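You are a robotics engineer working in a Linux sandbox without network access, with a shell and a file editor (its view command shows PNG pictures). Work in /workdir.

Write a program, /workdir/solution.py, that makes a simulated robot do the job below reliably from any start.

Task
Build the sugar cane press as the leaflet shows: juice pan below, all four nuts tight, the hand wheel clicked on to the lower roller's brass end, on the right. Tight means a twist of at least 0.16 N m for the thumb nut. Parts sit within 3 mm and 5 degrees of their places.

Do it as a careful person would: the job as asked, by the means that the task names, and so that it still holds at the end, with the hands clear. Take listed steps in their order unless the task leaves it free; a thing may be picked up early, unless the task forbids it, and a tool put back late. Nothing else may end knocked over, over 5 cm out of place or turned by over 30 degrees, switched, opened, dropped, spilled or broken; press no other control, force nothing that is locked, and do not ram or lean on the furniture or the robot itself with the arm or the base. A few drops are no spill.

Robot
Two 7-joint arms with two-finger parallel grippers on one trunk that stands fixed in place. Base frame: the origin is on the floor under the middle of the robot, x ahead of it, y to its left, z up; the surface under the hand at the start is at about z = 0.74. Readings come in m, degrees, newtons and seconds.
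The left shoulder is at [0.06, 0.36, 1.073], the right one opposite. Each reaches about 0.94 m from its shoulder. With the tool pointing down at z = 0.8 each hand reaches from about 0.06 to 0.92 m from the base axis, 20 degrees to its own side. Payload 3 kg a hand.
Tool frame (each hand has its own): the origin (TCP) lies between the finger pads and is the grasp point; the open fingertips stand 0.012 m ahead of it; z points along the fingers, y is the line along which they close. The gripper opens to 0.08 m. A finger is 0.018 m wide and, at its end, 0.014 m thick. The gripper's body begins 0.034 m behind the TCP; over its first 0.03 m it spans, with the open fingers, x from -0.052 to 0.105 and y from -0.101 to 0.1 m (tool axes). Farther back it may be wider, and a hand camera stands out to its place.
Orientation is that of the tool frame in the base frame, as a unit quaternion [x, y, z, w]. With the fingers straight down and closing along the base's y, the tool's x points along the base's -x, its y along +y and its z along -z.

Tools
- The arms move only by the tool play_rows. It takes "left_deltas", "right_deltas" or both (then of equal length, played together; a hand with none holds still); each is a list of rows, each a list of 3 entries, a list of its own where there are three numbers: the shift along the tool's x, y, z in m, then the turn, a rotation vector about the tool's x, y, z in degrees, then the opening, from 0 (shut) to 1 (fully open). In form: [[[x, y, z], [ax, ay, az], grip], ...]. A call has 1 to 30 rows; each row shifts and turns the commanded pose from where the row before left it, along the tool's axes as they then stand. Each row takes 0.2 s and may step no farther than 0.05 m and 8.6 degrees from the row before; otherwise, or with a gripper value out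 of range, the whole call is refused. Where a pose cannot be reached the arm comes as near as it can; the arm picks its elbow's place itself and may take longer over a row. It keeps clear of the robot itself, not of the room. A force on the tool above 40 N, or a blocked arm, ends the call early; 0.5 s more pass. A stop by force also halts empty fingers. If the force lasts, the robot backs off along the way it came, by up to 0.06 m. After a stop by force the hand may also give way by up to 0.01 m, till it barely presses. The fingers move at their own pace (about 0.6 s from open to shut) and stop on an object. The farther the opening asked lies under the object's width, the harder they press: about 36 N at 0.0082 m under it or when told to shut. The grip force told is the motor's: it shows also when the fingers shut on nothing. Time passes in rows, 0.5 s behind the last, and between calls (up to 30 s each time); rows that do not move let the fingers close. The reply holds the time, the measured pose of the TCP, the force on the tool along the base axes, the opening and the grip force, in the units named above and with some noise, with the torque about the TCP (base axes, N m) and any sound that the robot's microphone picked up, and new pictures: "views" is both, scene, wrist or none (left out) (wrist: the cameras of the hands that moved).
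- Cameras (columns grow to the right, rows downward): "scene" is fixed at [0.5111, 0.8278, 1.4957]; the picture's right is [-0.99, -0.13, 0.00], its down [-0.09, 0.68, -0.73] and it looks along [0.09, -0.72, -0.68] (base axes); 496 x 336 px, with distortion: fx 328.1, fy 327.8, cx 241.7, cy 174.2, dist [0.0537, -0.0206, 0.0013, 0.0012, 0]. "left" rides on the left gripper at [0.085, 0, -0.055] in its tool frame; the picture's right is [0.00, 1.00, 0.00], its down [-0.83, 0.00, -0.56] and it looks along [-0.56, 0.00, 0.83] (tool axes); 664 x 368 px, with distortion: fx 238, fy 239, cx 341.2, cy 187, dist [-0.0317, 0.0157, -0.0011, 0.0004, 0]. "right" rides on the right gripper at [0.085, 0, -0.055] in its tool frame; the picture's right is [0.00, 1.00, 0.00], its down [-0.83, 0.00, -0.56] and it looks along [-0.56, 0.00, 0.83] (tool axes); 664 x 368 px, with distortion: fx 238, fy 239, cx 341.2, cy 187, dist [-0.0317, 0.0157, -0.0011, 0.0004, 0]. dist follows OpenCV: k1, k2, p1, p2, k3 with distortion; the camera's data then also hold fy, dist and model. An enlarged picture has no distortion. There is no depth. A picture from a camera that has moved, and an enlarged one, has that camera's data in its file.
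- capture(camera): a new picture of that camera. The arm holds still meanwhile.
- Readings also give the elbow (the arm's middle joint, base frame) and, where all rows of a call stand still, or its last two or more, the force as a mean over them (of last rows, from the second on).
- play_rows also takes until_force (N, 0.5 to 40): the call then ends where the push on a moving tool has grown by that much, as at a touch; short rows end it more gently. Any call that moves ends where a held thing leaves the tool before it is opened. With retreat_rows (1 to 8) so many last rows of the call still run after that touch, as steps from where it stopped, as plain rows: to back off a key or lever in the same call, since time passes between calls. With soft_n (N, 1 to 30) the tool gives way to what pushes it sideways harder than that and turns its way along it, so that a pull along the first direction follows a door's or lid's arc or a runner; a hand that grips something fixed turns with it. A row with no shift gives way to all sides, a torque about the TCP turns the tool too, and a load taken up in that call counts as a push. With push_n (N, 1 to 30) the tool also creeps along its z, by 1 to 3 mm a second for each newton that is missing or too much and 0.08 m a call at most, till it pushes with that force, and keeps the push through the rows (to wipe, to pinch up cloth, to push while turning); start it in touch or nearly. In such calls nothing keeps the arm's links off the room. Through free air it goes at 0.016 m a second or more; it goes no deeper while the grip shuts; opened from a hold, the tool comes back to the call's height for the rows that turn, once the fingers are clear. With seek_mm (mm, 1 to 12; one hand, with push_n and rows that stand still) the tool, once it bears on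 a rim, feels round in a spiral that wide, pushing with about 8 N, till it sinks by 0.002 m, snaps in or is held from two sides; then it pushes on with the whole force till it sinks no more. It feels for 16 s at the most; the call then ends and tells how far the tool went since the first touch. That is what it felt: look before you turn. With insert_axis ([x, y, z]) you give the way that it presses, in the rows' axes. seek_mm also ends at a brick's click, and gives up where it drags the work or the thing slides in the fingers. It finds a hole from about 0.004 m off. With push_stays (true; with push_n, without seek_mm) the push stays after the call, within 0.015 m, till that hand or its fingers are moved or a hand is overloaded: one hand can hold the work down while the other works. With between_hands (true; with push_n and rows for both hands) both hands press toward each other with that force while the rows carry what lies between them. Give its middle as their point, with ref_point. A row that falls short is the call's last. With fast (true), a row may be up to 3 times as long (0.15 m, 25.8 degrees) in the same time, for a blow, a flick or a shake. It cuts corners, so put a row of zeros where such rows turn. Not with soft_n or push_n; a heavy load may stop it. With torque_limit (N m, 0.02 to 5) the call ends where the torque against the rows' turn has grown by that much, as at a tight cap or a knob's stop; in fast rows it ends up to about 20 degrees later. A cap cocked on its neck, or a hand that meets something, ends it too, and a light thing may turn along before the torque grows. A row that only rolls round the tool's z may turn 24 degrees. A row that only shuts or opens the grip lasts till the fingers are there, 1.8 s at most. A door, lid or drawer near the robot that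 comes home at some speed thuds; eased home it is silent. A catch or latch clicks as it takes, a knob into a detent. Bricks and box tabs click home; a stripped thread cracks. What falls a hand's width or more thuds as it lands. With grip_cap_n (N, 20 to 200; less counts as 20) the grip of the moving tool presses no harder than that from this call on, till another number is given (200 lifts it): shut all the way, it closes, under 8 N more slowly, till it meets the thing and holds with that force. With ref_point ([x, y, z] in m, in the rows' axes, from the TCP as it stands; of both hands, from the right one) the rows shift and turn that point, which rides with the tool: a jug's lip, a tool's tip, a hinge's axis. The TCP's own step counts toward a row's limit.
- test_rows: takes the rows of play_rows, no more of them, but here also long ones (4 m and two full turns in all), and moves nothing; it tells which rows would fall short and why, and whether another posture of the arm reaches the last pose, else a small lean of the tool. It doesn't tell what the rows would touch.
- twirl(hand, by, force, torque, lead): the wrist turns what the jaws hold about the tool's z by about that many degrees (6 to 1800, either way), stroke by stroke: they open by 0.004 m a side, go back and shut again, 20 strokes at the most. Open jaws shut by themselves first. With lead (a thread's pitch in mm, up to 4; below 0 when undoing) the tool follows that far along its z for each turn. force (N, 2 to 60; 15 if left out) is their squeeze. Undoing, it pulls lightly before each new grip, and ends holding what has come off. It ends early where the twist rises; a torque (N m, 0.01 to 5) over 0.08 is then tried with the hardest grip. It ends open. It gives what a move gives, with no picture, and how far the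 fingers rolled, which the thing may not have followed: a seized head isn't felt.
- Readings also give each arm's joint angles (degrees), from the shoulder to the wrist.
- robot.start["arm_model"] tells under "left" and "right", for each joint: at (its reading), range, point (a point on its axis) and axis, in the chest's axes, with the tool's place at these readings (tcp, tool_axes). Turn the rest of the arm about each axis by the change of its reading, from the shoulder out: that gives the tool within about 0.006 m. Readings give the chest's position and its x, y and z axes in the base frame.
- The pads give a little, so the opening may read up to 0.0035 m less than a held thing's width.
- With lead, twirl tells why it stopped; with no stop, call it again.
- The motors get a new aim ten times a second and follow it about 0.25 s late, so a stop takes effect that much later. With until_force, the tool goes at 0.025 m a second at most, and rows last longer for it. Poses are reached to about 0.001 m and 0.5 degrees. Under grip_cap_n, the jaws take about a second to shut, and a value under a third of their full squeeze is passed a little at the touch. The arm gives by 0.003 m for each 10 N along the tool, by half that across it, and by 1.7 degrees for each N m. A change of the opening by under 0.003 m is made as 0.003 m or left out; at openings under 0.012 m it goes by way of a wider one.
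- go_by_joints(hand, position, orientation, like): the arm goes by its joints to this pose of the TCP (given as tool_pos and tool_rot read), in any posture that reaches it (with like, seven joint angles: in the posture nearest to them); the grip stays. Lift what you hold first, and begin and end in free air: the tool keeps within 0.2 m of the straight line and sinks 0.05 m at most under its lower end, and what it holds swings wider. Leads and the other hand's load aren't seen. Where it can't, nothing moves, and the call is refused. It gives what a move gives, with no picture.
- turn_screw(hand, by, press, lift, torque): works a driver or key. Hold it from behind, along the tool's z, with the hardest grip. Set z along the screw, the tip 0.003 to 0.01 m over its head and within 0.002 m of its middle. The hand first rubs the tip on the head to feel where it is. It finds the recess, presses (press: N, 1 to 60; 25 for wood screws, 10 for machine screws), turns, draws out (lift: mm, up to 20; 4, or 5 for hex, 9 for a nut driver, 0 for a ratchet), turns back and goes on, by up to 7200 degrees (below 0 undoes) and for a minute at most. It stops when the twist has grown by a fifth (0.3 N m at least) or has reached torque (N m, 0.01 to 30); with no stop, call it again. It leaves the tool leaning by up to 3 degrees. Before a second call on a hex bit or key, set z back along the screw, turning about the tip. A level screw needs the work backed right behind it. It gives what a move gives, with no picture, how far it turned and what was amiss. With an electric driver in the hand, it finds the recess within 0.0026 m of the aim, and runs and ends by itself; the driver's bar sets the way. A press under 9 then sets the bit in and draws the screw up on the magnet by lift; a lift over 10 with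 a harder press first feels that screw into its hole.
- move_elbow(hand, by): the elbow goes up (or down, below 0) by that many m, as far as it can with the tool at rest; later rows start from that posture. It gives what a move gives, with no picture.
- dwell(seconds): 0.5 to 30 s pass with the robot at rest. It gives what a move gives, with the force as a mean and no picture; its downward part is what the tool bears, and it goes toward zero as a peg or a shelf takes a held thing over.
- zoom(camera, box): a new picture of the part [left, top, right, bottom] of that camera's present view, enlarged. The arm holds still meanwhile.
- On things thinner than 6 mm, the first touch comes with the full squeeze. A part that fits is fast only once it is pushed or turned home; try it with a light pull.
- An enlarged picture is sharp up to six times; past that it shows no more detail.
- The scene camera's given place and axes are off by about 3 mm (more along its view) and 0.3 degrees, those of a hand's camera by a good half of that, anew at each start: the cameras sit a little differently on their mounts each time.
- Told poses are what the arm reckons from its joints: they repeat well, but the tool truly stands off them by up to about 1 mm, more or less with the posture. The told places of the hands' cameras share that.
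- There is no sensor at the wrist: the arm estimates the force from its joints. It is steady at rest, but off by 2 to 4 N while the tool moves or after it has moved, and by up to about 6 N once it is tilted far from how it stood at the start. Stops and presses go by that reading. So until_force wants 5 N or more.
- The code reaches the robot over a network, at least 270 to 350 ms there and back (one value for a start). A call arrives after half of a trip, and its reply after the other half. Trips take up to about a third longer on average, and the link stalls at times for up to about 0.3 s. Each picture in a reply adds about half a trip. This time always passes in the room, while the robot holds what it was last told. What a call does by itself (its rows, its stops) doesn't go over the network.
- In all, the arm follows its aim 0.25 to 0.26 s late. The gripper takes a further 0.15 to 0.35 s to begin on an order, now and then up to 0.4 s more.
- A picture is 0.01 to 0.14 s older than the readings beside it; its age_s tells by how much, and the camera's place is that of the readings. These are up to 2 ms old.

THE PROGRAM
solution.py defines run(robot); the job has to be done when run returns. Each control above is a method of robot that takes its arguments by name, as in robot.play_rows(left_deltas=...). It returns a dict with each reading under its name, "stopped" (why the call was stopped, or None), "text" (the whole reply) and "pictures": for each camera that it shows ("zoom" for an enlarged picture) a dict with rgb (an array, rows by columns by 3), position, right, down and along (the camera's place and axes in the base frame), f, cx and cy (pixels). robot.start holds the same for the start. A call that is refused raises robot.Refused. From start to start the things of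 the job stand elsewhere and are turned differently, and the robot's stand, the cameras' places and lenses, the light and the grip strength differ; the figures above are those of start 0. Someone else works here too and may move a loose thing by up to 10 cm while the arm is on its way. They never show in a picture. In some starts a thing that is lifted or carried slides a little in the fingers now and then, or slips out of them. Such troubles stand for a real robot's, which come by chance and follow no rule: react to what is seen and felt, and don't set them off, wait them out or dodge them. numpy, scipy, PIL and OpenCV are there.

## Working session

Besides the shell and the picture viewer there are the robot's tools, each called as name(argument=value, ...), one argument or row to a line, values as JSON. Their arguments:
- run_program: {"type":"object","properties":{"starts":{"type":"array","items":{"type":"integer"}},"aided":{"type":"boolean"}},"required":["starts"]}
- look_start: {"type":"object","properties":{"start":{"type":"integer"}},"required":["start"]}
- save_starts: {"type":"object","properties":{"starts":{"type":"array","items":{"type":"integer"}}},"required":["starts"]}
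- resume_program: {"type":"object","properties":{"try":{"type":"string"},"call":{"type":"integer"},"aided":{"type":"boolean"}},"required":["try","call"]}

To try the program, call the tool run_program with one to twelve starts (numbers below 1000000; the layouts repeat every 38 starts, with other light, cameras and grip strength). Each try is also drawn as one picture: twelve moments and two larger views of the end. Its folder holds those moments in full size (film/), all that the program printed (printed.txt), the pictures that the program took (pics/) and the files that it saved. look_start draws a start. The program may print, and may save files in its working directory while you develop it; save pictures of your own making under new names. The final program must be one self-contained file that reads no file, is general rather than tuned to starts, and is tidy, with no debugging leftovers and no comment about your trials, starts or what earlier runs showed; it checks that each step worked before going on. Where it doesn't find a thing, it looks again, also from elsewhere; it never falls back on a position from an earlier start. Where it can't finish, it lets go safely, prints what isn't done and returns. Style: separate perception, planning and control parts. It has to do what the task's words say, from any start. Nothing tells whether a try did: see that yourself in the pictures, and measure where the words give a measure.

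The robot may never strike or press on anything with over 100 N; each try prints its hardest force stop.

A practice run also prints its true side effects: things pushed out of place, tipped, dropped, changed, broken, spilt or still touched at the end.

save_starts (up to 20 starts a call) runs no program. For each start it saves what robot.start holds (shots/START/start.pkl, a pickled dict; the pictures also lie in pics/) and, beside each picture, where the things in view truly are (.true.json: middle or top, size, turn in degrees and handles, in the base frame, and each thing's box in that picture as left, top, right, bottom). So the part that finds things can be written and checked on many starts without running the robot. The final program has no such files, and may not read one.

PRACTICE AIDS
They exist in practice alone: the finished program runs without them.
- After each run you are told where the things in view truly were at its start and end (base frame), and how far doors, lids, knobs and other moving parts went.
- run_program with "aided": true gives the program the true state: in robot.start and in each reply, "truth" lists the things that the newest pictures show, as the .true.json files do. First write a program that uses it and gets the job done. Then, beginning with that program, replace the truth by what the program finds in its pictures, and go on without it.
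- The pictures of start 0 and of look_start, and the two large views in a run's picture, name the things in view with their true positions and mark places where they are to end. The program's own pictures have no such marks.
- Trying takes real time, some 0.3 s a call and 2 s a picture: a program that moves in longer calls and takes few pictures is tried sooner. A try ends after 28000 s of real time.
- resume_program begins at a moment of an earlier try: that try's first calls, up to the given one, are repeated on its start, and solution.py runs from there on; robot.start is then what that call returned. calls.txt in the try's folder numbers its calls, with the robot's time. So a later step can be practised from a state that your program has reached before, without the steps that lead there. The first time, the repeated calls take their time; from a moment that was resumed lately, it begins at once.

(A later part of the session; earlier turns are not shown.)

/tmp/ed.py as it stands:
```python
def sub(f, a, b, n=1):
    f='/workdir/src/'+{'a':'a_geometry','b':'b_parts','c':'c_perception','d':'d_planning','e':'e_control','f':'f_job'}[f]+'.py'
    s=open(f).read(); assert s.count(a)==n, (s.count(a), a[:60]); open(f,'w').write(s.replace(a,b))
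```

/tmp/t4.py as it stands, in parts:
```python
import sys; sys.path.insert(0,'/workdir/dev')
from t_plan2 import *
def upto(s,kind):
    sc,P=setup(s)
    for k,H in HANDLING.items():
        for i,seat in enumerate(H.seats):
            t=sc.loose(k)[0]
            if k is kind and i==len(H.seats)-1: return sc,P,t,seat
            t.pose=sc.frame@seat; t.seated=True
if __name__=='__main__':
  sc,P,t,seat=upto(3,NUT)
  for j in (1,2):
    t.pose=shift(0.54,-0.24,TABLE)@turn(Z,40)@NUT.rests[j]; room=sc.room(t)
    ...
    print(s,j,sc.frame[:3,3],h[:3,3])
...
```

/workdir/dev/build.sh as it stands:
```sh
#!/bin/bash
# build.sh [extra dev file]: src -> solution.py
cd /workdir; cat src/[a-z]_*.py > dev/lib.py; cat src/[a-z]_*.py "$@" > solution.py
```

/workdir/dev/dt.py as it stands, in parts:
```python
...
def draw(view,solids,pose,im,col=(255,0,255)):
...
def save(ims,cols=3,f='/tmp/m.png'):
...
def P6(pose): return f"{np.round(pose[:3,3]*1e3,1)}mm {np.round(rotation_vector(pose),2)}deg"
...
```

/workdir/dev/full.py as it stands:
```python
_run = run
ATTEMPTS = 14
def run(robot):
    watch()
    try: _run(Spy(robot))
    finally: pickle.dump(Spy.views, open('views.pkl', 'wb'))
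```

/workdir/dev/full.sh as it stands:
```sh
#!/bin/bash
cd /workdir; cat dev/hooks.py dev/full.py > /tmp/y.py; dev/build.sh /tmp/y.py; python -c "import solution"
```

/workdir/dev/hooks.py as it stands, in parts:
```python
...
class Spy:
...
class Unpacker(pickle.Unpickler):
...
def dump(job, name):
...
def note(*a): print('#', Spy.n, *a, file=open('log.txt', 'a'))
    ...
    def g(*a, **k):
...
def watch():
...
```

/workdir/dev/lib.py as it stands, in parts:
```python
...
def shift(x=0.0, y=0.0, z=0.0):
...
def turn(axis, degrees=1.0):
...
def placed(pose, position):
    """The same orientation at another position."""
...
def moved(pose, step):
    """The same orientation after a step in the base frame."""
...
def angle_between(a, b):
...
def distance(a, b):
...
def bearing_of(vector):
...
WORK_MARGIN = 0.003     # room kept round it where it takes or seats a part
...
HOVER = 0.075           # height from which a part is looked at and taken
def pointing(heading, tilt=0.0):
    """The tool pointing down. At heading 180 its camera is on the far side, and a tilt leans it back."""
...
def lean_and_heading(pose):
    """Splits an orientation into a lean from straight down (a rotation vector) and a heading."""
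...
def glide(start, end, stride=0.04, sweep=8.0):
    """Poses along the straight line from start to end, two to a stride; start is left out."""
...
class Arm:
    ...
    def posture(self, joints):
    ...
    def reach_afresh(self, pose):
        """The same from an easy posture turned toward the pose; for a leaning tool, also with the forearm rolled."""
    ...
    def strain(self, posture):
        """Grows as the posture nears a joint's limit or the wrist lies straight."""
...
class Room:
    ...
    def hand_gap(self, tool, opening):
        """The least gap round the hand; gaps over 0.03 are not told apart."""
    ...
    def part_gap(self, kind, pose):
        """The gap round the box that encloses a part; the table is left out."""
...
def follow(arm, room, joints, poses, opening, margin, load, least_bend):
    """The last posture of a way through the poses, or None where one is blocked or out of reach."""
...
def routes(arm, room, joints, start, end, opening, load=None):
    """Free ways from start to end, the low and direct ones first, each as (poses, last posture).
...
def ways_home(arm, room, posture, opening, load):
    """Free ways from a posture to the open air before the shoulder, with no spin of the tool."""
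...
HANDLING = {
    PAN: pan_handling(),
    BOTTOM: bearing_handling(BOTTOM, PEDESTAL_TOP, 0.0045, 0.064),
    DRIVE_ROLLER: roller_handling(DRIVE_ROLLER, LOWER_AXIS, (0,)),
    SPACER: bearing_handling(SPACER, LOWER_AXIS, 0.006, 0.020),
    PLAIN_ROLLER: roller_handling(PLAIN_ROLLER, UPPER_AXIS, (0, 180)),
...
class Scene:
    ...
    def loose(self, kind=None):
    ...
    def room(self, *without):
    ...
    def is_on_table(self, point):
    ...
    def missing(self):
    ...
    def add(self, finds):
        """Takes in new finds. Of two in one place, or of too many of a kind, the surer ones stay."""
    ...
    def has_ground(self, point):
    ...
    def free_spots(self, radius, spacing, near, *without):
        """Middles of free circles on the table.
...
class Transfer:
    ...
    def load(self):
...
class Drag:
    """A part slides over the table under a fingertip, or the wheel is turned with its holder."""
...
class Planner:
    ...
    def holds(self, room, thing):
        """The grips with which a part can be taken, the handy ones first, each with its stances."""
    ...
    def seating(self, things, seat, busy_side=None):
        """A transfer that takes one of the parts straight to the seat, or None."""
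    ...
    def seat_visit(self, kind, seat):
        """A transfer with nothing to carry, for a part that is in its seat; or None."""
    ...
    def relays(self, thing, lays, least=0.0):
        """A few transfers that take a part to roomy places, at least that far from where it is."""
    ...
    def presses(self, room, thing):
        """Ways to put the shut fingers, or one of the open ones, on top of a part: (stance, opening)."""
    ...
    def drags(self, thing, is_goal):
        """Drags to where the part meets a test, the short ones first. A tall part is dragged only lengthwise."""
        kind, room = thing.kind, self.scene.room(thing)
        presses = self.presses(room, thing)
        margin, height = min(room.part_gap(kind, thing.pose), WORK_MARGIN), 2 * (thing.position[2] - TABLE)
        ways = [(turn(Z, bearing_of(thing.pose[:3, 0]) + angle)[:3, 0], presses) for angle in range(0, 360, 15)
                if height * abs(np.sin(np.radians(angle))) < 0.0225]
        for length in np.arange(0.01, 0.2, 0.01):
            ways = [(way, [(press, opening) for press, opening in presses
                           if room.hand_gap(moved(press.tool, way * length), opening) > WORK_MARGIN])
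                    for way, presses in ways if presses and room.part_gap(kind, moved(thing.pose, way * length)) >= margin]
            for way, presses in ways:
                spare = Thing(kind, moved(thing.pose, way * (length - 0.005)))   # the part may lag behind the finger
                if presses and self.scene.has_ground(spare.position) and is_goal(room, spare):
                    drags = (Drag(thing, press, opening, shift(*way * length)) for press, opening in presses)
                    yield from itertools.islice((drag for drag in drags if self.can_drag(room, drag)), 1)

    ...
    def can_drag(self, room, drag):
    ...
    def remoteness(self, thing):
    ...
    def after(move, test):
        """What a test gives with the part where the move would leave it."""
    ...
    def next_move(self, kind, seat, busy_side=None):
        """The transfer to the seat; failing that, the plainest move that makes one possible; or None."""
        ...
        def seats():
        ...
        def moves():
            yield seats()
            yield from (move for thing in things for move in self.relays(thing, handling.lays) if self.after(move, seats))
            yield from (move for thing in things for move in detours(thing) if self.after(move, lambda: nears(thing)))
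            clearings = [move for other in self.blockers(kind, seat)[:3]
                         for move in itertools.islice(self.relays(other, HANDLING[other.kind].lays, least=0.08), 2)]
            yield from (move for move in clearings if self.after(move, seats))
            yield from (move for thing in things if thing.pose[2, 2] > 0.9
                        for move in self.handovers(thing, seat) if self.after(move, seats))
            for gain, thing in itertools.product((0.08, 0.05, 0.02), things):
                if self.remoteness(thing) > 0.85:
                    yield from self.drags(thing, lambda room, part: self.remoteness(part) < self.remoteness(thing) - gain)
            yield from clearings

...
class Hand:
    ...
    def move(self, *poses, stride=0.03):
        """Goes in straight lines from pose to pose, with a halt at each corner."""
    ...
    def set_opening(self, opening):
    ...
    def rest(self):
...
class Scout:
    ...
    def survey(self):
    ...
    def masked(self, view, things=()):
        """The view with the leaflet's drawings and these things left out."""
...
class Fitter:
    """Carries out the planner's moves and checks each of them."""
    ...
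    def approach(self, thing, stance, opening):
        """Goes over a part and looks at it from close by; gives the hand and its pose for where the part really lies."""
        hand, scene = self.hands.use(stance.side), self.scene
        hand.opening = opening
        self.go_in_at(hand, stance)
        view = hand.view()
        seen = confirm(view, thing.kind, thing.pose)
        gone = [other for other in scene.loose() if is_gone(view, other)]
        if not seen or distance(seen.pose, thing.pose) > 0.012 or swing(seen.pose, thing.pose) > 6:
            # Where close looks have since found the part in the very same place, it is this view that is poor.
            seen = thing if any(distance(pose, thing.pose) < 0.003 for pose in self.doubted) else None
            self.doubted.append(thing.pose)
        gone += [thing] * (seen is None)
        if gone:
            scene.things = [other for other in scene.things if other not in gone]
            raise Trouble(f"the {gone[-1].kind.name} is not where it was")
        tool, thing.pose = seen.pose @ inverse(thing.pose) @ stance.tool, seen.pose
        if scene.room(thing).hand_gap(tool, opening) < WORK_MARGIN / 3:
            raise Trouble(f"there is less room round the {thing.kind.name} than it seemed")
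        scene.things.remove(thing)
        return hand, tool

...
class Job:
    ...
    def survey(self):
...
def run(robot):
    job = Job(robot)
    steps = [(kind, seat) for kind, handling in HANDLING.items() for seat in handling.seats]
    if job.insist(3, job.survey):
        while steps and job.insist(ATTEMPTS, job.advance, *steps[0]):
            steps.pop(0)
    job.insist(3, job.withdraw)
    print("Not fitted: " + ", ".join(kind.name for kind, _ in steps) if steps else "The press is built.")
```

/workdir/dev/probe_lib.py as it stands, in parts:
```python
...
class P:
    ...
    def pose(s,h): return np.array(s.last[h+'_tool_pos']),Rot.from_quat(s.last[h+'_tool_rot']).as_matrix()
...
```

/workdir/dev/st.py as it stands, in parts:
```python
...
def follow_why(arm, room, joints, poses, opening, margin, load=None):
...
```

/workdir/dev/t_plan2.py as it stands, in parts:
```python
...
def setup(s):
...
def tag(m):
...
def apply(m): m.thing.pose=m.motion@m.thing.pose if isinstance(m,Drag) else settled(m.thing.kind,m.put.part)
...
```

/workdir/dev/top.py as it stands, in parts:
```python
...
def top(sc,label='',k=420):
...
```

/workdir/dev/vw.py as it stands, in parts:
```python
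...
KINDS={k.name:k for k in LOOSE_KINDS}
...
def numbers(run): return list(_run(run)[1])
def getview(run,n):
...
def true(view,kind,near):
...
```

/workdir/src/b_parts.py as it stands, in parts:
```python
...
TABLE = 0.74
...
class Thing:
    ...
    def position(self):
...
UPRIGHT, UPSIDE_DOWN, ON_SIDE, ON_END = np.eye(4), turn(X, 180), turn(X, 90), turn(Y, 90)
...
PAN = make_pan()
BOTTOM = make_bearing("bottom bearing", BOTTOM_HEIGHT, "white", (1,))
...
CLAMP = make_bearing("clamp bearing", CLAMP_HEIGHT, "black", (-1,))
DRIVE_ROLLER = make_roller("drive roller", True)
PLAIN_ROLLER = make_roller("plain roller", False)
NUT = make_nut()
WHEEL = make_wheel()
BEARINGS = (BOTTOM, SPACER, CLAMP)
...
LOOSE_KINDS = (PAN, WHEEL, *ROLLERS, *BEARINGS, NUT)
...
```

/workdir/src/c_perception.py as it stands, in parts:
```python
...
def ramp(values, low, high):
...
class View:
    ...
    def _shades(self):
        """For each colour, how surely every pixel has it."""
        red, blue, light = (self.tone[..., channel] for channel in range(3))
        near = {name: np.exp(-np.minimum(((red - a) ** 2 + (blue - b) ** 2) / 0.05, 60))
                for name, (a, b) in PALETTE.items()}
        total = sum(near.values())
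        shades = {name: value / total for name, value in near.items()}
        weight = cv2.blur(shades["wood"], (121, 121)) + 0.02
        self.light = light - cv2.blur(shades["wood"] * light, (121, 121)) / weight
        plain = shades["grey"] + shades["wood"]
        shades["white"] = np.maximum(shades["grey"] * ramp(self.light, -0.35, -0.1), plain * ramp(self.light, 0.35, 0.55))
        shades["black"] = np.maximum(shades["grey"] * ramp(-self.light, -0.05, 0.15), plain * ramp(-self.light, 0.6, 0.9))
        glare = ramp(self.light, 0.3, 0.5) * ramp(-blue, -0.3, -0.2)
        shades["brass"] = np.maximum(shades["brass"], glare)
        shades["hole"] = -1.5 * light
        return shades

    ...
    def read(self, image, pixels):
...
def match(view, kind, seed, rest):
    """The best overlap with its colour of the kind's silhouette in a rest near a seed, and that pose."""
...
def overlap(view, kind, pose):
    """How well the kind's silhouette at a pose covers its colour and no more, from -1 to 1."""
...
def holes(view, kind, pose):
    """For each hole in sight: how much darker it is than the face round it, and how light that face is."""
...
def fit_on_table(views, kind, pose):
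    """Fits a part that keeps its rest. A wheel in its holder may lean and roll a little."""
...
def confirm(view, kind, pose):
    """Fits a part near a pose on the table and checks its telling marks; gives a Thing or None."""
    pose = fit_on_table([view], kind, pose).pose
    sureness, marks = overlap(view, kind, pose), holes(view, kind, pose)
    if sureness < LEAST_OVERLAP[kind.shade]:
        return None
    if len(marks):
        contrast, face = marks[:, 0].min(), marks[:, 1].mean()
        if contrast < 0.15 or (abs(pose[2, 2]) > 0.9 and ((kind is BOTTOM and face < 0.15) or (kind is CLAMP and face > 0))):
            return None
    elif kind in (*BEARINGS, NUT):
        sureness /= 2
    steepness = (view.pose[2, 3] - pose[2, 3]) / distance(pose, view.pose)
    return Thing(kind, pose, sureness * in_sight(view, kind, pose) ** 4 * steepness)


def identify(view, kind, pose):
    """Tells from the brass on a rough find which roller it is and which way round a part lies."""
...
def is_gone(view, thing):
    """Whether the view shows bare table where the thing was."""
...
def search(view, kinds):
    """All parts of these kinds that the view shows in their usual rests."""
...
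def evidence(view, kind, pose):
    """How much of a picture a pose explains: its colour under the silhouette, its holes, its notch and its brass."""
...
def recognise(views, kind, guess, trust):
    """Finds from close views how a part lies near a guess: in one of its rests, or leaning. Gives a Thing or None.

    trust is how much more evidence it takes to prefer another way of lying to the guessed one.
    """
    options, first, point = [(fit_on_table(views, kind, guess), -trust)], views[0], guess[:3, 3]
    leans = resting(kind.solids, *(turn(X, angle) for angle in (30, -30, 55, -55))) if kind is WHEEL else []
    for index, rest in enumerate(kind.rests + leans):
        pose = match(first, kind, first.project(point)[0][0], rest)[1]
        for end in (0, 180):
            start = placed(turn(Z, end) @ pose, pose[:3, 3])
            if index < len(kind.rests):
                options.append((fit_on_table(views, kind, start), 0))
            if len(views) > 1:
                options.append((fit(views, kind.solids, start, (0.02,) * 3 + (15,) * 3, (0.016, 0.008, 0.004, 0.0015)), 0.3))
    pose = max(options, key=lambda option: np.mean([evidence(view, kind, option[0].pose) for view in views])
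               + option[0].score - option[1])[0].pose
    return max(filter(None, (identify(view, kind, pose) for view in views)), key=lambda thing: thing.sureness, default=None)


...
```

```bash
cd /workdir; cat > /tmp/e1.py <<'E'
exec(open('/tmp/ed.py').read())
sub('f','''        gone = [other for other in scene.loose() if is_gone(view, other)]
''','')
sub('f','''        gone += [thing] * (seen is None)
''','''        gone = [other for other in scene.loose() if (seen is None if other is thing else is_gone(view, other))]
''')
sub('f','''            steps.pop(0)
''','''            steps.pop(0)
            job.planner.failed.clear()
''')
E
python /tmp/e1.py; dev/full.sh; cd dev; cat top.py | head -30; cat > /tmp/t3.py <<'E'
import sys; sys.path.insert(0,'/workdir/dev')
from t_plan2 import *
exec(open('/tmp/t4.py').read().split("if __name__")[0]) if 0 else None
sc,P=setup(34)
for k,H in list(HANDLING.items())[:2]:
    for seat in H.seats:
        for i in range(6):
            t0=time.time(); m=P.next_move(k,seat,None)
            if not m: print('none', time.time()-t0); break
            if getattr(m,'to_seat',0): m.thing.pose=sc.frame@seat; m.thing.seated=True; break
            apply(m); print(tag(m), m.thing.position, round(time.time()-t0), 'remote', P.remoteness(m.thing), 'holds', any(P.holds(sc.room(m.thing),m.thing)), flush=True)
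th=sc.loose(BOTTOM)[0]; room=sc.room(th); print([ (p.side,o) for p,o in P.presses(room,th)][:5])
import pickle
print(sc.frame[:3,3], sc.leaflet[:3,3], [(t.kind.name,t.position.round(3)) for t in sc.loose() if np.linalg.norm(t.position-th.position)<.3])
E
export OMP_NUM_THREADS=1; python /tmp/t3.py
```

```text
from t_plan2 import *
COL={'juice pan':(160,160,160),'bottom bearing':(255,255,255),'spacer bearing':(60,90,255),'clamp bearing':(0,0,0),'thumb nut':(255,200,0),'hand wheel':(255,0,0),'drive roller':(200,120,0),'plain roller':(0,200,200)}
def top(sc,label='',k=420):
    im=np.full((int(0.66*k),int(1.1*k),3),(150,120,90),np.uint8); f=sc.frame[:3,3]
    def px(p): return int((0.62-(p[1]-f[1]))*k),int((0.36-(p[0]-f[0]))*k)
    for i,b in enumerate(sc.outlines(*sc.things)):
        for p in b: cv2.circle(im,px(p),1,(0,130,0) if i==0 else (220,200,220),-1)
    for t in sc.things:
        for p in t.balls(): cv2.circle(im,px(p),1,COL[t.kind.name],-1)
    for sy in (0.36,-0.36): cv2.circle(im,px((0.06,sy)),int(0.80*k),(255,255,0),1)
    cv2.putText(im,label,(5,20),0,0.6,(255,255,255),1); return im
if __name__=='__main__':
    save([top(setup(s)[0],f"{s} {L[s]['frame'][:2,3].round(2)} {L[s]['leaflet'] is not None}") for s in map(int,sys.argv[1:])],3)
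[bot~l7/0] [0.8987 0.1926 0.751 ] 13 remote 0.9136492648271717 holds False
[bot~l3/0] [0.8754 0.2115 0.751 ] 29 remote 0.888952916856381 holds False
none 71.44161581993103
[('left', 0.078), ('left', 0.078), ('left', 0.078), ('left', 0.078), ('left', 0.078)]
[ 0.7554 -0.0082  0.74  ] [ 0.9565 -0.0383  0.74  ] [('bottom bearing', array([0.875, 0.211, 0.751])), ('spacer bearing', array([0.771, 0.388, 0.765])), ('spacer bearing', array([0.596, 0.11 , 0.765])), ('drive roller', array([0.73 , 0.207, 0.77 ])), ('plain roller', array([0.808, 0.19 , 0.77 ]))]
```

```bash
cd /workdir/dev; cat > /tmp/t3.py <<'E'
import sys; sys.path.insert(0,'/workdir/dev')
from top import *
sc,P=setup(34)
sc.loose(PAN)[0].pose=sc.frame@HANDLING[PAN].seats[0]; sc.loose(PAN)[0].seated=True
b=sorted(sc.loose(BOTTOM),key=lambda t:t.position[0]); b[0].pose=sc.frame@HANDLING[BOTTOM].seats[0]; b[0].seated=True
th=b[1]; p0=th.pose.copy()
im=top(sc,'34',700); k=700; f=sc.frame[:3,3]
room=sc.room(th); bare=sc.room(*sc.loose())
for x in np.arange(0.78,0.925,0.01):
    row=''
    for y in np.arange(0.50,0.09,-0.02):
        t=Thing(BOTTOM,placed(p0,(x,y,p0[2,3])))
        if room.part_gap(BOTTOM,t.pose)<0.002: row+='#'; continue
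        row+='H' if any(P.holds(room,t)) else 'b' if any(P.holds(bare,t)) else '.'
    print('%.2f'%x,row)
save([im],1)
E
export OMP_NUM_THREADS=1; python /tmp/t3.py | tac
```

```text
0.92 .....................
0.91 .....................
0.90 .....................
0.89 .....................
0.88 .....................
0.87 .....................
0.86 HHHbbbHH...###......#
0.85 HHHHHbHHHHH######..##
0.84 HHHHHbHHHH###########
0.83 HHH#HHHHHH###########
0.82 HHH####HHH###########
0.81 HH######HHH##########
0.80 HH######HHH##########
0.79 HHH#####HHH##########
0.78 HHH######H###########
```

View /tmp/m.png

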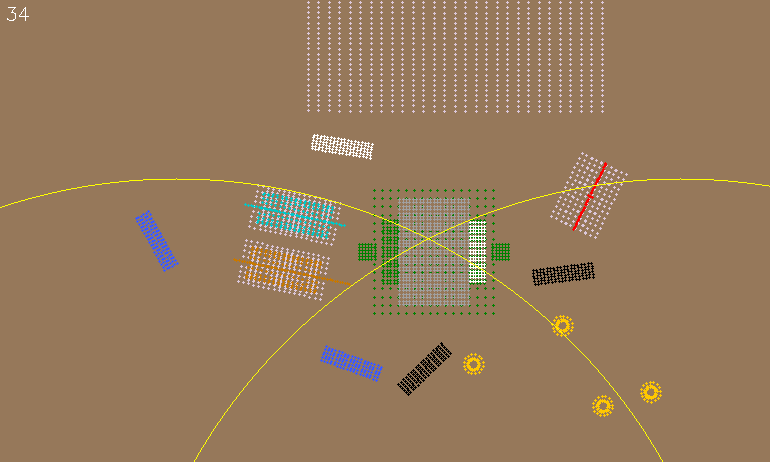

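```bash
cd /workdir/dev; cat > /tmp/t3.py <<'E'
import sys; sys.path.insert(0,'/workdir/dev')
from top import *
from st import follow_why
sc,P=setup(34)
sc.loose(PAN)[0].pose=sc.frame@HANDLING[PAN].seats[0]; sc.loose(PAN)[0].seated=True
b=sorted(sc.loose(BOTTOM),key=lambda t:t.position[0]); b[0].pose=sc.frame@HANDLING[BOTTOM].seats[0]; b[0].seated=True
th=b[1]; room=sc.room(th); print(bearing_of(th.pose[:3,0]))
for p in ((0.8987,0.1926),(0.8754,0.2115)):
    th.pose=placed(th.pose,(*p,0.751))
    pr=P.presses(room,th); print(p,len(pr),[(round(lean_and_heading(s.tool)[1]),round(angle_between(-Z,s.tool[:3,2])),o,round(s.cost,1)) for s,o in pr][:12])
    t0=time.time(); ds=list(itertools.islice(P.drags(th,lambda room,part:any(P.holds(room,part))),8)); print([(d.motion@th.pose)[:2,3].round(3).tolist() for d in ds], time.time()-t0)
    for a in (15,30):
        way=turn(Z,bearing_of(th.pose[:3,0])%180+a)[:3,0]
        print(a,way.round(2),[(round(l,2),round(room.part_gap(BOTTOM,moved(th.pose,way*l))*1e3),sum(room.hand_gap(moved(s.tool,way*l),o)>WORK_MARGIN for s,o in pr),int(any(P.holds(room,Thing(BOTTOM,moved(th.pose,way*(l-.005))))))) for l in np.arange(0.02,0.26,0.02)])
    for d in ds[:3]: print(P.after(d,lambda:(P.seating([th],HANDLING[BOTTOM].seats[1]) is not None,[P.after(m,lambda:P.seating([th],HANDLING[BOTTOM].seats[1]) is not None) for m in P.relays(th,HANDLING[BOTTOM].lays)])))
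E
export OMP_NUM_THREADS=1; python /tmp/t3.py | sed 's/np.float64//g'
```

```text
-99.00000000000001
(0.8987, 0.1926) 36 [(0, 30, 0.078, (1.7)), (-15, 30, 0.078, (1.8)), (180, 30, 0.0, (2.2)), (-135, 15, 0.078, (1.9)), (-150, 15, 0.078, (1.9)), (-150, 15, 0.078, (1.9)), (165, 30, 0.0, (2.3)), (-135, 15, 0.078, (2.0)), (-30, 30, 0.0, (2.4)), (165, 30, 0.0, (2.4)), (180, 30, 0.078, (2.1)), (30, 15, 0.078, (2.1))]
[] 7.402728319168091
15 [-0.1   0.99  0.  ] [((0.02), 41, np.int64(27), 0), ((0.04), 36, np.int64(20), 0), ((0.06), 31, np.int64(26), 0), ((0.08), 25, np.int64(25), 0), ((0.1), 24, np.int64(21), 0), ((0.12), 36, np.int64(21), 0), ((0.14), 1000, np.int64(25), 0), ((0.16), 66, np.int64(35), 0), ((0.18), 61, np.int64(32), 0), ((0.2), 56, np.int64(25), 0), ((0.22), 51, np.int64(25), 0), ((0.24), 45, np.int64(27), 0)]
30 [-0.36  0.93  0.  ] [((0.02), 36, np.int64(20), 0), ((0.04), 26, np.int64(20), 0), ((0.06), 16, np.int64(23), 0), ((0.08), 6, np.int64(23), 0), ((0.1), 3, np.int64(11), 0), ((0.12), 11, np.int64(12), 0), ((0.14), 18, np.int64(9), 1), ((0.16), 29, np.int64(19), 1), ((0.18), 17, np.int64(19), 1), ((0.2), 7, np.int64(12), 1), ((0.22), 0, np.int64(12), 0), ((0.24), 0, np.int64(18), 1)]
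(0.8754, 0.2115) 122 [(45, 15, 0.078, (0.7)), (30, 15, 0.078, (0.8)), (45, 15, 0.078, (0.8)), (30, 15, 0.078, (0.8)), (-135, 15, 0.078, (0.8)), (-135, 15, 0.078, (0.8)), (-150, 15, 0.078, (0.8)), (-150, 15, 0.078, (0.8)), (-120, 15, 0.078, (0.9)), (15, 15, 0.078, (0.9)), (15, 15, 0.078, (0.9)), (-120, 15, 0.078, (1.0))]
[] 25.574385404586792
15 [-0.1   0.99  0.  ] [((0.02), 15, np.int64(122), 0), ((0.04), 10, np.int64(119), 0), ((0.06), 5, np.int64(108), 0), ((0.08), 9, np.int64(90), 0), ((0.1), 21, np.int64(70), 0), ((0.12), 31, np.int64(71), 0), ((0.14), 45, np.int64(88), 0), ((0.16), 40, np.int64(110), 1), ((0.18), 35, np.int64(122), 1), ((0.2), 30, np.int64(122), 0), ((0.22), 25, np.int64(122), 1), ((0.24), 24, np.int64(122), 1)]
30 [-0.36  0.93  0.  ] [((0.02), 10, np.int64(121), 0), ((0.04), 0, np.int64(111), 0), ((0.06), 0, np.int64(86), 0), ((0.08), 0, np.int64(59), 1), ((0.1), 1, np.int64(44), 1), ((0.12), 15, np.int64(69), 1), ((0.14), 17, np.int64(84), 1), ((0.16), 1, np.int64(71), 1), ((0.18), 0, np.int64(35), 1), ((0.2), 0, np.int64(16), 1), ((0.22), 0, np.int64(59), 1), ((0.24), 0, np.int64(81), 1)]
```

```bash
cd /workdir/dev; cat > /tmp/t3.py <<'E'
import sys; sys.path.insert(0,'/workdir/dev')
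from top import *
from st import follow_why
from collections import Counter
sc,P=setup(34)
sc.loose(PAN)[0].pose=sc.frame@HANDLING[PAN].seats[0]; sc.loose(PAN)[0].seated=True
b=sorted(sc.loose(BOTTOM),key=lambda t:t.position[0]); b[0].pose=sc.frame@HANDLING[BOTTOM].seats[0]; b[0].seated=True
th=b[1]; room=sc.room(th)
th.pose=placed(th.pose,(0.8754,0.2115,0.751)); pr=P.presses(room,th)
way=turn(Z,81+15)[:3,0]; print(sc.has_ground(th.position+way*.16), len(sc.ground), sc.ground[:,2].mean())
C=Counter()
for s,o in pr:
    end=moved(s.tool,way*.16); poses=glide(s.outer,s.tool)+glide(s.tool,end)+glide(end,moved(end,Z*HOVER))
    w=follow_why(P.arms[s.side],room,s.posture.joints,poses,o,WORK_MARGIN); C[w.split()[0], P.can_drag(room,Drag(th,s,o,shift(*way*.16)))]+=1
print(C)
calls=[]
def goal(room,part):
    r=any(P.holds(room,part)); calls.append((part.position[:2].round(2).tolist(),r)); return r
print(list(P.drags(th,goal))); print(len(calls),calls[-12:])
E
export OMP_NUM_THREADS=1; python /tmp/t3.py | sed 's/np.float64//g'
```

```text
True 2001 0.7400000000000001
Counter({('hand', False): 66, ('ok', True): 51, ('reach', False): 5})
[]
179 [([0.93, 0.07], False), ([0.94, 0.35], False), ([0.9, 0.36], False), ([0.89, 0.05], False), ([0.94, 0.36], False), ([0.9, 0.37], False), ([0.89, 0.04], False), ([0.95, 0.37], False), ([0.9, 0.38], False), ([0.89, 0.03], False), ([0.95, 0.38], False), ([0.9, 0.39], False)]
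```

```bash
cd /workdir; cat > /tmp/e1.py <<'E'
exec(open('/tmp/ed.py').read())
sub('d','presses) for angle in range(0, 360, 15)\n                if height','presses) for angle in np.arange(0, 360, 7.5)\n                if height')
sub('d','(0.08, 0.05, 0.02), things','(0.08, 0.05, 0.02, 0.008), things')
E
python /tmp/e1.py; dev/full.sh; cd dev; export OMP_NUM_THREADS=1; (python t_plan2.py 34 > /tmp/p34.txt &) ; cat > /tmp/t2.py <<'E'
import sys,glob,re; sys.path.insert(0,'/workdir/dev')
from vw import *
for run in sorted(glob.glob('/workdir/runs/034_*')):
    run=run.split('/')[-1]
    if run[-3:] not in ('122','115','123','118'): continue
    for l in open(f'/workdir/runs/{run}/log.txt'):
        m=re.match(r'# \d+ NOW (\w+ bearing) \[([^\]]*)\] views \[([^\]]*)\] (.)',l)
        if not m: continue
        kind=KINDS[m[1]]; p=np.array(m[2].split(),float); vs=[getview(run,int(n)) for n in m[3].split(',')]
        T=true(vs[-1],kind,p)
        if np.linalg.norm(np.subtract(T[0],p))>0.05: continue
        r=recognise(vs,kind,shift(*p),-9)
        print(run[-3:],m[3],kind.name[:3],'was',m[4],'now',r and (r.position.round(3),r.pose[2,:3].round(1),round(r.sureness,2)),T,flush=True)
E
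python /tmp/t2.py | cut -c1-170 | sed 's/array//g; s/np.float64//g'; cat /tmp/p34.txt
```

```text
115 95, 98 bot was ( now (([0.401, 0.284, 0.751]), ([0., 0., 1.]), (0.63)) ([0.401, 0.284, 0.751], -46.0, 0)
115 213, 216 cla was N now None ([0.668, -0.051, 0.756], 148.0, 0)
115 222, 225 cla was ( now (([ 0.666, -0.051,  0.756]), ([0., 0., 1.]), (0.47)) ([0.668, -0.051, 0.756], 148.0, 0)
118 97, 100 bot was ( now (([ 0.435, -0.26 ,  0.751]), ([0., 0., 1.]), (0.39)) ([0.436, -0.259, 0.751], -30.0, 0)
118 212, 215 cla was ( now (([0.645, 0.215, 0.756]), ([0., 0., 1.]), (0.53)) ([0.645, 0.215, 0.756], -64.0, 0)
122 188, 191 cla was ( now (([0.69 , 0.11 , 0.756]), ([0., 0., 1.]), (0.56)) ([0.69, 0.108, 0.756], 163.0, 0)
122 232, 238 cla was N now None ([0.338, 0.335, 0.782], 90.0, 90)
122 245, 248 cla was N now None ([0.338, 0.335, 0.782], 90.0, 90)
122 260, 263 cla was N now None ([0.338, 0.335, 0.782], 90.0, 90)
122 270, 273 cla was ( now (([0.249, 0.262, 0.77 ]), ([ 0.1, -0.1, -1. ]), (0.0)) ([0.338, 0.335, 0.782], 90.0, 90)
122 283, 286 cla was N now None ([0.338, 0.335, 0.782], 90.0, 90)
122 289, 292 cla was N now None ([0.338, 0.335, 0.782], 90.0, 90)
122 321, 324 cla was ( now (([0.338, 0.336, 0.782]), ([-1.,  0.,  0.]), (0.43)) ([0.338, 0.335, 0.782], 90.0, 90)
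123 104, 107 bot was ( now (([0.793, 0.238, 0.751]), ([0., 0., 1.]), (0.63)) ([0.792, 0.238, 0.751], 113.0, 0)
123 127, 130 bot was ( now (([ 0.571, -0.232,  0.751]), ([0., 0., 1.]), (0.63)) ([0.571, -0.232, 0.751], -90.0, 0)
123 146, 149 bot was ( now (([ 0.624, -0.231,  0.75 ]), ([0., 1., 0.]), (0.63)) ([0.624, -0.23, 0.75], 160.0, 90)
123 166, 169 bot was ( now (([ 0.528, -0.292,  0.782]), ([-1.,  0.,  0.]), (0.32)) ([0.527, -0.291, 0.782], 90.0, 90)
123 180, 183 bot was ( now (([ 0.527, -0.292,  0.782]), ([-1.,  0.,  0.]), (0.32)) ([0.527, -0.291, 0.782], 90.0, 90)
123 194, 197 bot was ( now (([ 0.527, -0.292,  0.782]), ([-1.,  0.,  0.]), (0.32)) ([0.527, -0.291, 0.782], 90.0, 90)
123 208, 211 bot was ( now (([ 0.527, -0.292,  0.782]), ([-1.,  0.,  0.]), (0.32)) ([0.527, -0.291, 0.782], 90.0, 90)
123 222, 225 bot was ( now (([ 0.527, -0.292,  0.782]), ([-1.,  0.,  0.]), (0.32)) ([0.527, -0.291, 0.782], 90.0, 90)
123 236, 239 bot was ( now (([ 0.527, -0.292,  0.782]), ([-1.,  0.,  0.]), (0.32)) ([0.527, -0.291, 0.782], 90.0, 90)
123 250, 253 bot was ( now (([ 0.527, -0.292,  0.782]), ([-1.,  0.,  0.]), (0.32)) ([0.527, -0.291, 0.782], 90.0, 90)
123 267, 271 bot was ( now (([ 0.577, -0.244,  0.75 ]), ([0., 1., 0.]), (0.65)) ([0.578, -0.243, 0.75], -20.0, 90)
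123 287, 290 bot was ( now (([ 0.48 , -0.237,  0.751]), ([0., 0., 1.]), (0.64)) ([0.481, -0.237, 0.751], 70.0, 0)
34 ..[bot~l7/0][bot~l18/0][bot>l0]bol5 ........... 39
```

```bash
cd /workdir/dev; export OMP_NUM_THREADS=1; cat > /tmp/t2.py <<'E'
import sys,glob,re; sys.path.insert(0,'/workdir/dev')
from vw import *
ims=[]
def show(run,ns,kind,pose):
    vs=[getview(run,n) for n in ns]; f=fit_on_table(vs,kind,pose); r=recognise(vs,kind,pose,0.4)
    print(ns,P6(f.pose),f.agreement,[(round(overlap(v,kind,f.pose),2),holes(v,kind,f.pose).round(2).tolist(),round(evidence(v,kind,f.pose),2)) for v in vs], r and (P6(r.pose),r.sureness))
    for v in vs: ims.append(np.hstack([cv2.resize(draw(v,kind.solids,f.pose),(400,222)),cv2.resize(np.uint8(np.dstack([v.shades[kind.shade]]*3)*255),(400,222))]))
show('034_start115',(213,216),CLAMP,shift(0.668,-0.051,0.756)@turn(Z,148+90))
show('034_start122',(232,238),CLAMP,shift(0.338,0.335,0.782)@turn(Z,180)@ON_END)
show('034_start123',(166,173),BOTTOM,shift(0.527,-0.291,0.782)@ON_END)
save(ims,2)
E
grep -n -A6 'def draw' dt.py; python /tmp/t2.py | sed 's/array//g; s/np.float64//g'
```

```text
4:def draw(view,solids,pose,im,col=(255,0,255)):
5-    for V,*_ in solids:
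6-        uv,d=view.project(carry(pose,V)); h=cv2.convexHull(np.clip(uv,-2e4,2e4).astype(np.float32))
7-        cv2.polylines(im,[np.round(h*16).astype(np.int32)],True,col,1,cv2.LINE_AA,4)
8-    return im
9-def save(ims,cols=3,f='/tmp/m.png'):
10-    ims=list(ims); h=max(i.shape[0] for i in ims); w=max(i.shape[1] for i in ims); M=np.zeros(((len(ims)+cols-1)//cols*h,cols*w,3),np.uint8)
(213, 216) [666.9 -51.5 756. ]mm [  -0.     -0.   -122.63]deg {'black': 0.49361702127659574, 'hole': 0.8424242424242424} [(0.43, [[2.299999952316284, -0.07000000029802322], [2.4600000381469727, -0.05000000074505806]], (0.46)), (0.23, [[2.009999990463257, -0.30000001192092896], [2.430000066757202, 0.3499999940395355]], (-0.22))] NoneTraceback (most recent call last):
  File "/tmp/t2.py", line 8, in <module>
    show('034_start115',(213,216),CLAMP,shift(0.668,-0.051,0.756)@turn(Z,148+90))
    ~~~~^^^^^^^^^^^^^^^^^^^^^^^^^^^^^^^^^^^^^^^^^^^^^^^^^^^^^^^^^^^^^^^^^^^^^^^^^
  File "/tmp/t2.py", line 7, in show
    for v in vs: ims.append(np.hstack([cv2.resize(draw(v,kind.solids,f.pose),(400,222)),cv2.resize(np.uint8(np.dstack([v.shades[kind.shade]]*3)*255),(400,222))]))
                                                  ~~~~^^^^^^^^^^^^^^^^^^^^^^
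TypeError: draw() missing 1 required positional argument: 'im'
```

View /tmp/m.png

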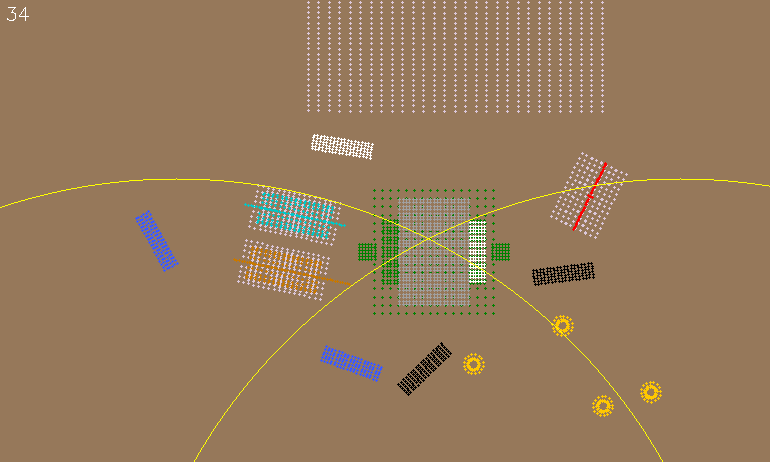

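```bash
cd /workdir/dev; export OMP_NUM_THREADS=1; sed -i 's/draw(v,kind.solids,f.pose)/draw(v,kind.solids,f.pose,v.rgb.copy())/; s/holes(v,kind,f.pose).round(2).tolist()/np.float64(holes(v,kind,f.pose)).round(2).tolist()/' /tmp/t2.py; python /tmp/t2.py | sed 's/array//g; s/np.float64//g'
```

```text
(213, 216) [666.9 -51.5 756. ]mm [  -0.     -0.   -122.63]deg {'black': 0.49361702127659574, 'hole': 0.8424242424242424} [(0.43, [[2.3, -0.07], [2.46, -0.05]], (0.46)), (0.23, [[2.01, -0.3], [2.43, 0.35]], (-0.22))] None
(232, 238) [337.5 336.2 782. ]mm [-127.24    0.08  127.24]deg {'black': 0.3503184713375796, 'hole': 0.8064516129032258} [(0.05, [[1.67, -0.61], [1.33, -0.85]], (-0.35)), (0.87, [], (0.49))] None
(166, 173) [ 526.6 -291.3  782. ]mm [ 0.94 90.   -0.94]deg {'hole': 0.8913043478260869, 'white': 0.882051282051282} [(0.79, [], (0.75)), (0.41, [[0.75, -0.08]], (0.48))] ('[ 526.5 -291.   782. ]mm [ 0.51 90.   -0.51]deg', (0.30331932510945575))
```

View /tmp/m.png

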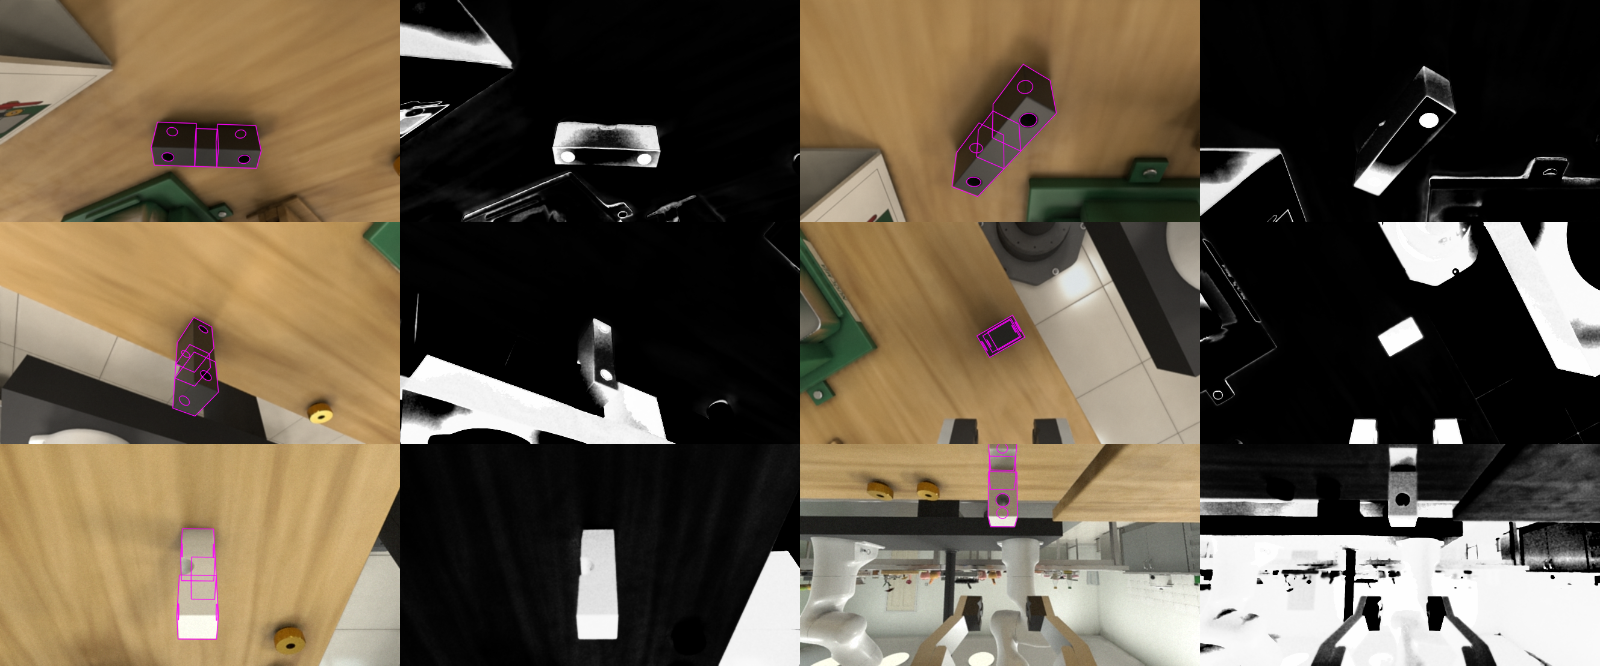

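```bash
cd /workdir/dev; export OMP_NUM_THREADS=1; cat > reg.py <<'E'
# reg.py PREFIX: approach views + survey views against the truth
import sys,glob,re
from vw import *
from collections import defaultdict
ov=defaultdict(list); miss=[]; err=defaultdict(list)
for R in sorted(glob.glob(f'/workdir/runs/{sys.argv[1]}_*')):
    run=R.split('/')[-1]; ns=numbers(run); log=open(R+'/log.txt').read()
    for m in list(re.finditer(r'# (\d+) take (?:drag )?\w+ (\w+ (?:bearing|nut)) \[([^\]]*)\]',log))[:16]:
        n=min([k for k in ns if k>int(m[1])],default=None)
        if n is None or n>int(m[1])+8: continue
        kind=KINDS[m[2]]; p=np.array(m[3].split(),float); v=getview(run,n); T=true(v,kind,p)
        if not T or T[2]!=0 or np.linalg.norm(T[0]-p)>0.01: continue
        pose=shift(*T[0][:2],TABLE+kind.rests[0][2,3])@turn(Z,T[1]+90); r=confirm(v,kind,pose)
        if r is None: miss.append((run[-3:],n,kind.name[:3]))
        else: ov[kind.name[:3]].append(overlap(v,kind,r.pose)); err[kind.name[:3]].append(distance(r.pose,pose)*1e3)
    s=int(re.search(r'# (\d+) survey',log)[1]); cal=[int(x) for x in re.findall(r'# (\d+) cal',log)]
    from st import load
    job=load(run+'/'+glob.glob(R+'/state_*survey.pkl')[0].split('/')[-1]); sc=job.scene; sc.things=[]
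    vs=[n for c in cal for n in [k for k in ns if k>c and k<=s][:2]]
    for n in vs: sc.add([t for t in search(job.scout.masked(getview(run,n)),LOOSE_KINDS) if sc.is_on_table(t.position)])
    bad=[(t.kind.name[:3],t.position.round(2).tolist()) for t in sc.things if not any((T:=true(getview(run,n),t.kind,t.position)) and np.linalg.norm(T[0]-t.position)<0.016 for n in vs)]
    print(run[-3:],'missing',[k.name for k in sc.missing()],'bad',bad,'cla',[round(t.sureness,2) for t in sc.loose(CLAMP)],'bot',[round(t.sureness,2) for t in sc.loose(BOTTOM)],flush=True)
for k in ov: print(k,len(ov[k]),'overlap min/med %.2f %.2f'%(min(ov[k]),np.median(ov[k])),'err med/max %.1f %.1f'%(np.median(err[k]),max(err[k])))
print('miss',miss)
E
python reg.py 034 > /tmp/r0.txt 2>&1 & 
sleep 5; cat > /tmp/e1.py <<'E'
exec(open('/tmp/ed.py').read())
sub('c','''        weight = cv2.blur(shades["wood"], (121, 121)) + 0.02
        self.light = light - cv2.blur(shades["wood"] * light, (121, 121)) / weight
''','''        table = shades["wood"]
        for size in (501, 121):   # brightness counts from that of the table nearby; dark parts can have its hue too
            self.light = light - cv2.blur(table * light, (size, size)) / (cv2.blur(table, (size, size)) + 0.02)
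            table = shades["wood"] * ramp(self.light, -0.8, -0.5)
''')
E
python /tmp/e1.py; cd ..; dev/full.sh; cd dev; python reg.py 034 > /tmp/r1.txt 2>&1; wait; cat /tmp/r0.txt /tmp/r1.txt | sed 's/np.float64//g'; python /tmp/t2.py | sed 's/array//g; s/np.float64//g'
```

```text
115 missing [] bad [] cla [(0.68), (0.68)] bot [(0.71), (0.64)]
116 missing [] bad [] cla [(0.67), (0.64)] bot [(0.77), (0.68)]
118 missing [] bad [] cla [(0.72), (0.65)] bot [(0.65), (0.56)]
119 missing [] bad [] cla [(0.69), (0.66)] bot [(0.73), (0.68)]
121 missing ['drive roller'] bad [] cla [(0.65), (0.6)] bot [(0.7), (0.55)]
122 missing [] bad [] cla [(0.66), (0.64)] bot [(0.67), (0.61)]
123 missing [] bad [] cla [(0.63), (0.63)] bot [(0.77), (0.61)]
124 missing [] bad [] cla [(0.64), (0.59)] bot [(0.74), (0.48)]
125 missing [] bad [] cla [(0.73), (0.67)] bot [(0.76), (0.73)]
126 missing [] bad [] cla [(0.72), (0.68)] bot [(0.62), (0.13)]
127 missing [] bad [] cla [(0.74), (0.65)] bot [(0.77), (0.65)]
148 missing [] bad [] cla [(0.71), (0.68)] bot [(0.78), (0.7)]
bot 40 overlap min/med 0.58 0.82 err med/max 0.9 2.1
spa 24 overlap min/med 0.80 0.85 err med/max 0.7 1.6
cla 24 overlap min/med 0.51 0.79 err med/max 1.2 2.5
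thu 42 overlap min/med 0.58 0.93 err med/max 0.8 2.1
miss []
115 missing [] bad [] cla [(0.69), (0.69)] bot [(0.71), (0.63)]
116 missing [] bad [] cla [(0.65), (0.65)] bot [(0.77), (0.68)]
118 missing [] bad [] cla [(0.71), (0.66)] bot [(0.65), (0.54)]
119 missing [] bad [] cla [(0.66), (0.66)] bot [(0.73), (0.68)]
121 missing ['drive roller'] bad [] cla [(0.65), (0.6)] bot [(0.69), (0.55)]
122 missing [] bad [] cla [(0.65), (0.64)] bot [(0.67), (0.61)]
123 missing [] bad [] cla [(0.63), (0.63)] bot [(0.77), (0.61)]
124 missing [] bad [] cla [(0.63), (0.59)] bot [(0.74), (0.46)]
125 missing ['thumb nut'] bad [] cla [(0.72), (0.67)] bot [(0.76), (0.73)]
126 missing [] bad [] cla [(0.7), (0.62)] bot [(0.62), (0.12)]
127 missing [] bad [] cla [(0.74), (0.62)] bot [(0.77), (0.64)]
148 missing [] bad [] cla [(0.71), (0.68)] bot [(0.78), (0.7)]
bot 40 overlap min/med 0.58 0.81 err med/max 0.9 2.1
spa 24 overlap min/med 0.80 0.85 err med/max 0.7 1.6
cla 24 overlap min/med 0.65 0.79 err med/max 1.1 2.7
thu 42 overlap min/med 0.57 0.93 err med/max 0.8 2.1
miss []
(213, 216) [666.8 -51.7 756. ]mm [  -0.    -0.  -122.6]deg {'black': 0.717948717948718, 'hole': 0.9272727272727272} [(0.75, [[2.36, -0.51], [2.5, -0.4]], (2.1)), (0.78, [[2.03, -0.42], [2.45, -0.14]], (1.65))] ('[667.3 -52.1 756. ]mm [  -0.     -0.   -122.51]deg', (0.585560337216186))
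(232, 238) [337.6 336.2 782. ]mm [ 126.97    0.68 -126.97]deg {'black': 0.5987261146496815, 'hole': 0.9047619047619048} [(0.49, [[1.65, -1.03], [1.32, -1.08]], (1.08)), (0.87, [], (0.5))] ('[338.2 336.2 782. ]mm [ 127.12    0.34 -127.12]deg', (0.43603761044499945))
(166, 173) [ 526.6 -291.4  782. ]mm [ 0.97 90.   -0.97]deg {'hole': 0.9130434782608695, 'white': 0.8917525773195877} [(0.79, [], (0.75)), (0.41, [[0.75, -0.12]], (0.44))] ('[ 526.5 -291.   782. ]mm [ 0.51 90.   -0.51]deg', (0.30330770473891333))
```

```bash
cd /workdir; cat > /tmp/e1.py <<'E'
exec(open('/tmp/ed.py').read())
sub('c','''(abs(pose[2, 2]) > 0.9 and ((kind is BOTTOM and face < 0.15) or (kind is CLAMP and face > 0))):''','''(abs(pose[2, 2]) > 0.9 and kind is (BOTTOM if face < 0.1 else CLAMP)):''')
sub('c','''    return max(filter(None, (identify(view, kind, pose) for view in views)), key=lambda thing: thing.sureness, default=None)''',
'''    things = [thing for thing in (identify(view, kind, pose) for view in views) if thing and thing.sureness > 0.1]
    return max(things, key=lambda thing: thing.sureness, default=None)''')
E
python /tmp/e1.py; cat > dev/drops.py <<'E'
_run = run
ATTEMPTS = 12
def inject(robot):
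    rng = np.random.default_rng(int(abs(robot.start['left_tool_pos'][0]) * 1e4) + int(abs(robot.start['right_tool_pos'][1]) * 1e7))
    big = [PAN, DRIVE_ROLLER, PLAIN_ROLLER, WHEEL, WHEEL][rng.integers(5)]
    todo = [NUT, NUT, big, *[BEARINGS[i] for i in rng.choice(3, 2, replace=False)]]
    take = Fitter.take
    def dropping(fitter, transfer):
        hand = take(fitter, transfer); kind = transfer.thing.kind
        if kind in todo and transfer.to_seat:
            todo.remove(kind); room = fitter.scene.room(); pose = moved(hand.aim, Z * rng.uniform(-0.03, 0.08))
            if kind in (NUT, *BEARINGS):
                up = moved(hand.aim, Z * 0.07)
                for axis, angle in [((X, Y)[i % 2], a) for a in rng.permutation([65, -65, 50, -50]) for i in range(2)]:
                    p = up @ turn(axis if kind is NUT else X, angle)
                    if angle_between(-Z, p[:3, 2]) < 68 and follow(hand.arm, room, hand.joints, glide(hand.aim, up) + glide(up, p), 0.05, 0.012, hand.load, 8):
                        hand.move(up, p); pose = p; break
            if distance(pose, hand.aim) > 0.001: hand.move(pose)
            load, hand.load = hand.load, None
            hand.set_opening(min(hand.width + 0.008, 0.08)); note('NOW INJECT drop', kind.name, hand.pose[:3, 3], hand.sounds[-20:]); hand.rest()
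            hand.load = load; hand.set_opening(0)
        return hand
    Fitter.take = dropping
def run(robot):
    watch(); inject(robot)
    try: _run(Spy(robot))
    finally: pickle.dump(Spy.views, open('views.pkl', 'wb'))
E
cat dev/hooks.py dev/drops.py > /tmp/y.py; dev/build.sh /tmp/y.py; python -c "import solution"; cd dev; export OMP_NUM_THREADS=1; cat > /tmp/t1.py <<'E'
import sys; sys.path.insert(0,'/workdir/dev')
from st import *
job=load('034_start122/state_337_trouble.pkl'); sc=job.scene; room=sc.room()
for side,h in job.hands.both.items():
    s=np.sign(h.arm.shoulder[1]); park=placed(pointing(-s*45),h.arm.shoulder+(0.28,s*0.28,0.02)); g=h.arm.reach_afresh(park)
    print(side,g.joints.round(),h.arm.strain(g),any(routes(h.arm,room,h.joints,h.aim,park,0.08)), any(ways_home(h.arm,room,g,0.08,None)))
print([p.round(2) for p in itertools.islice(sc.free_spots(0.046,0.06,np.array([.69,.11,.75])),6)], sc.ground[:,0].min(), sc.is_on_table((0.29,0.3,0.75)), sc.is_on_table((0.31,0.3,0.75)))
t=job.planner.seat_visit(NUT,HANDLING[NUT].seats[0]); print(t.put.side,t.cost)
E
python /tmp/t1.py | sed 's/array//g'
```

```text
Traceback (most recent call last):
  File "/tmp/t1.py", line 3, in <module>
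    job=load('034_start122/state_337_trouble.pkl'); sc=job.scene; room=sc.room()
  File "/workdir/dev/st.py", line 7, in load
    def load(f): return revive(open('/workdir/runs/'+f,'rb').read())
                               ~~~~^^^^^^^^^^^^^^^^^^^^^^^^^
FileNotFoundError: [Errno 2] No such file or directory: '/workdir/runs/034_start122/state_337_trouble.pkl'
```

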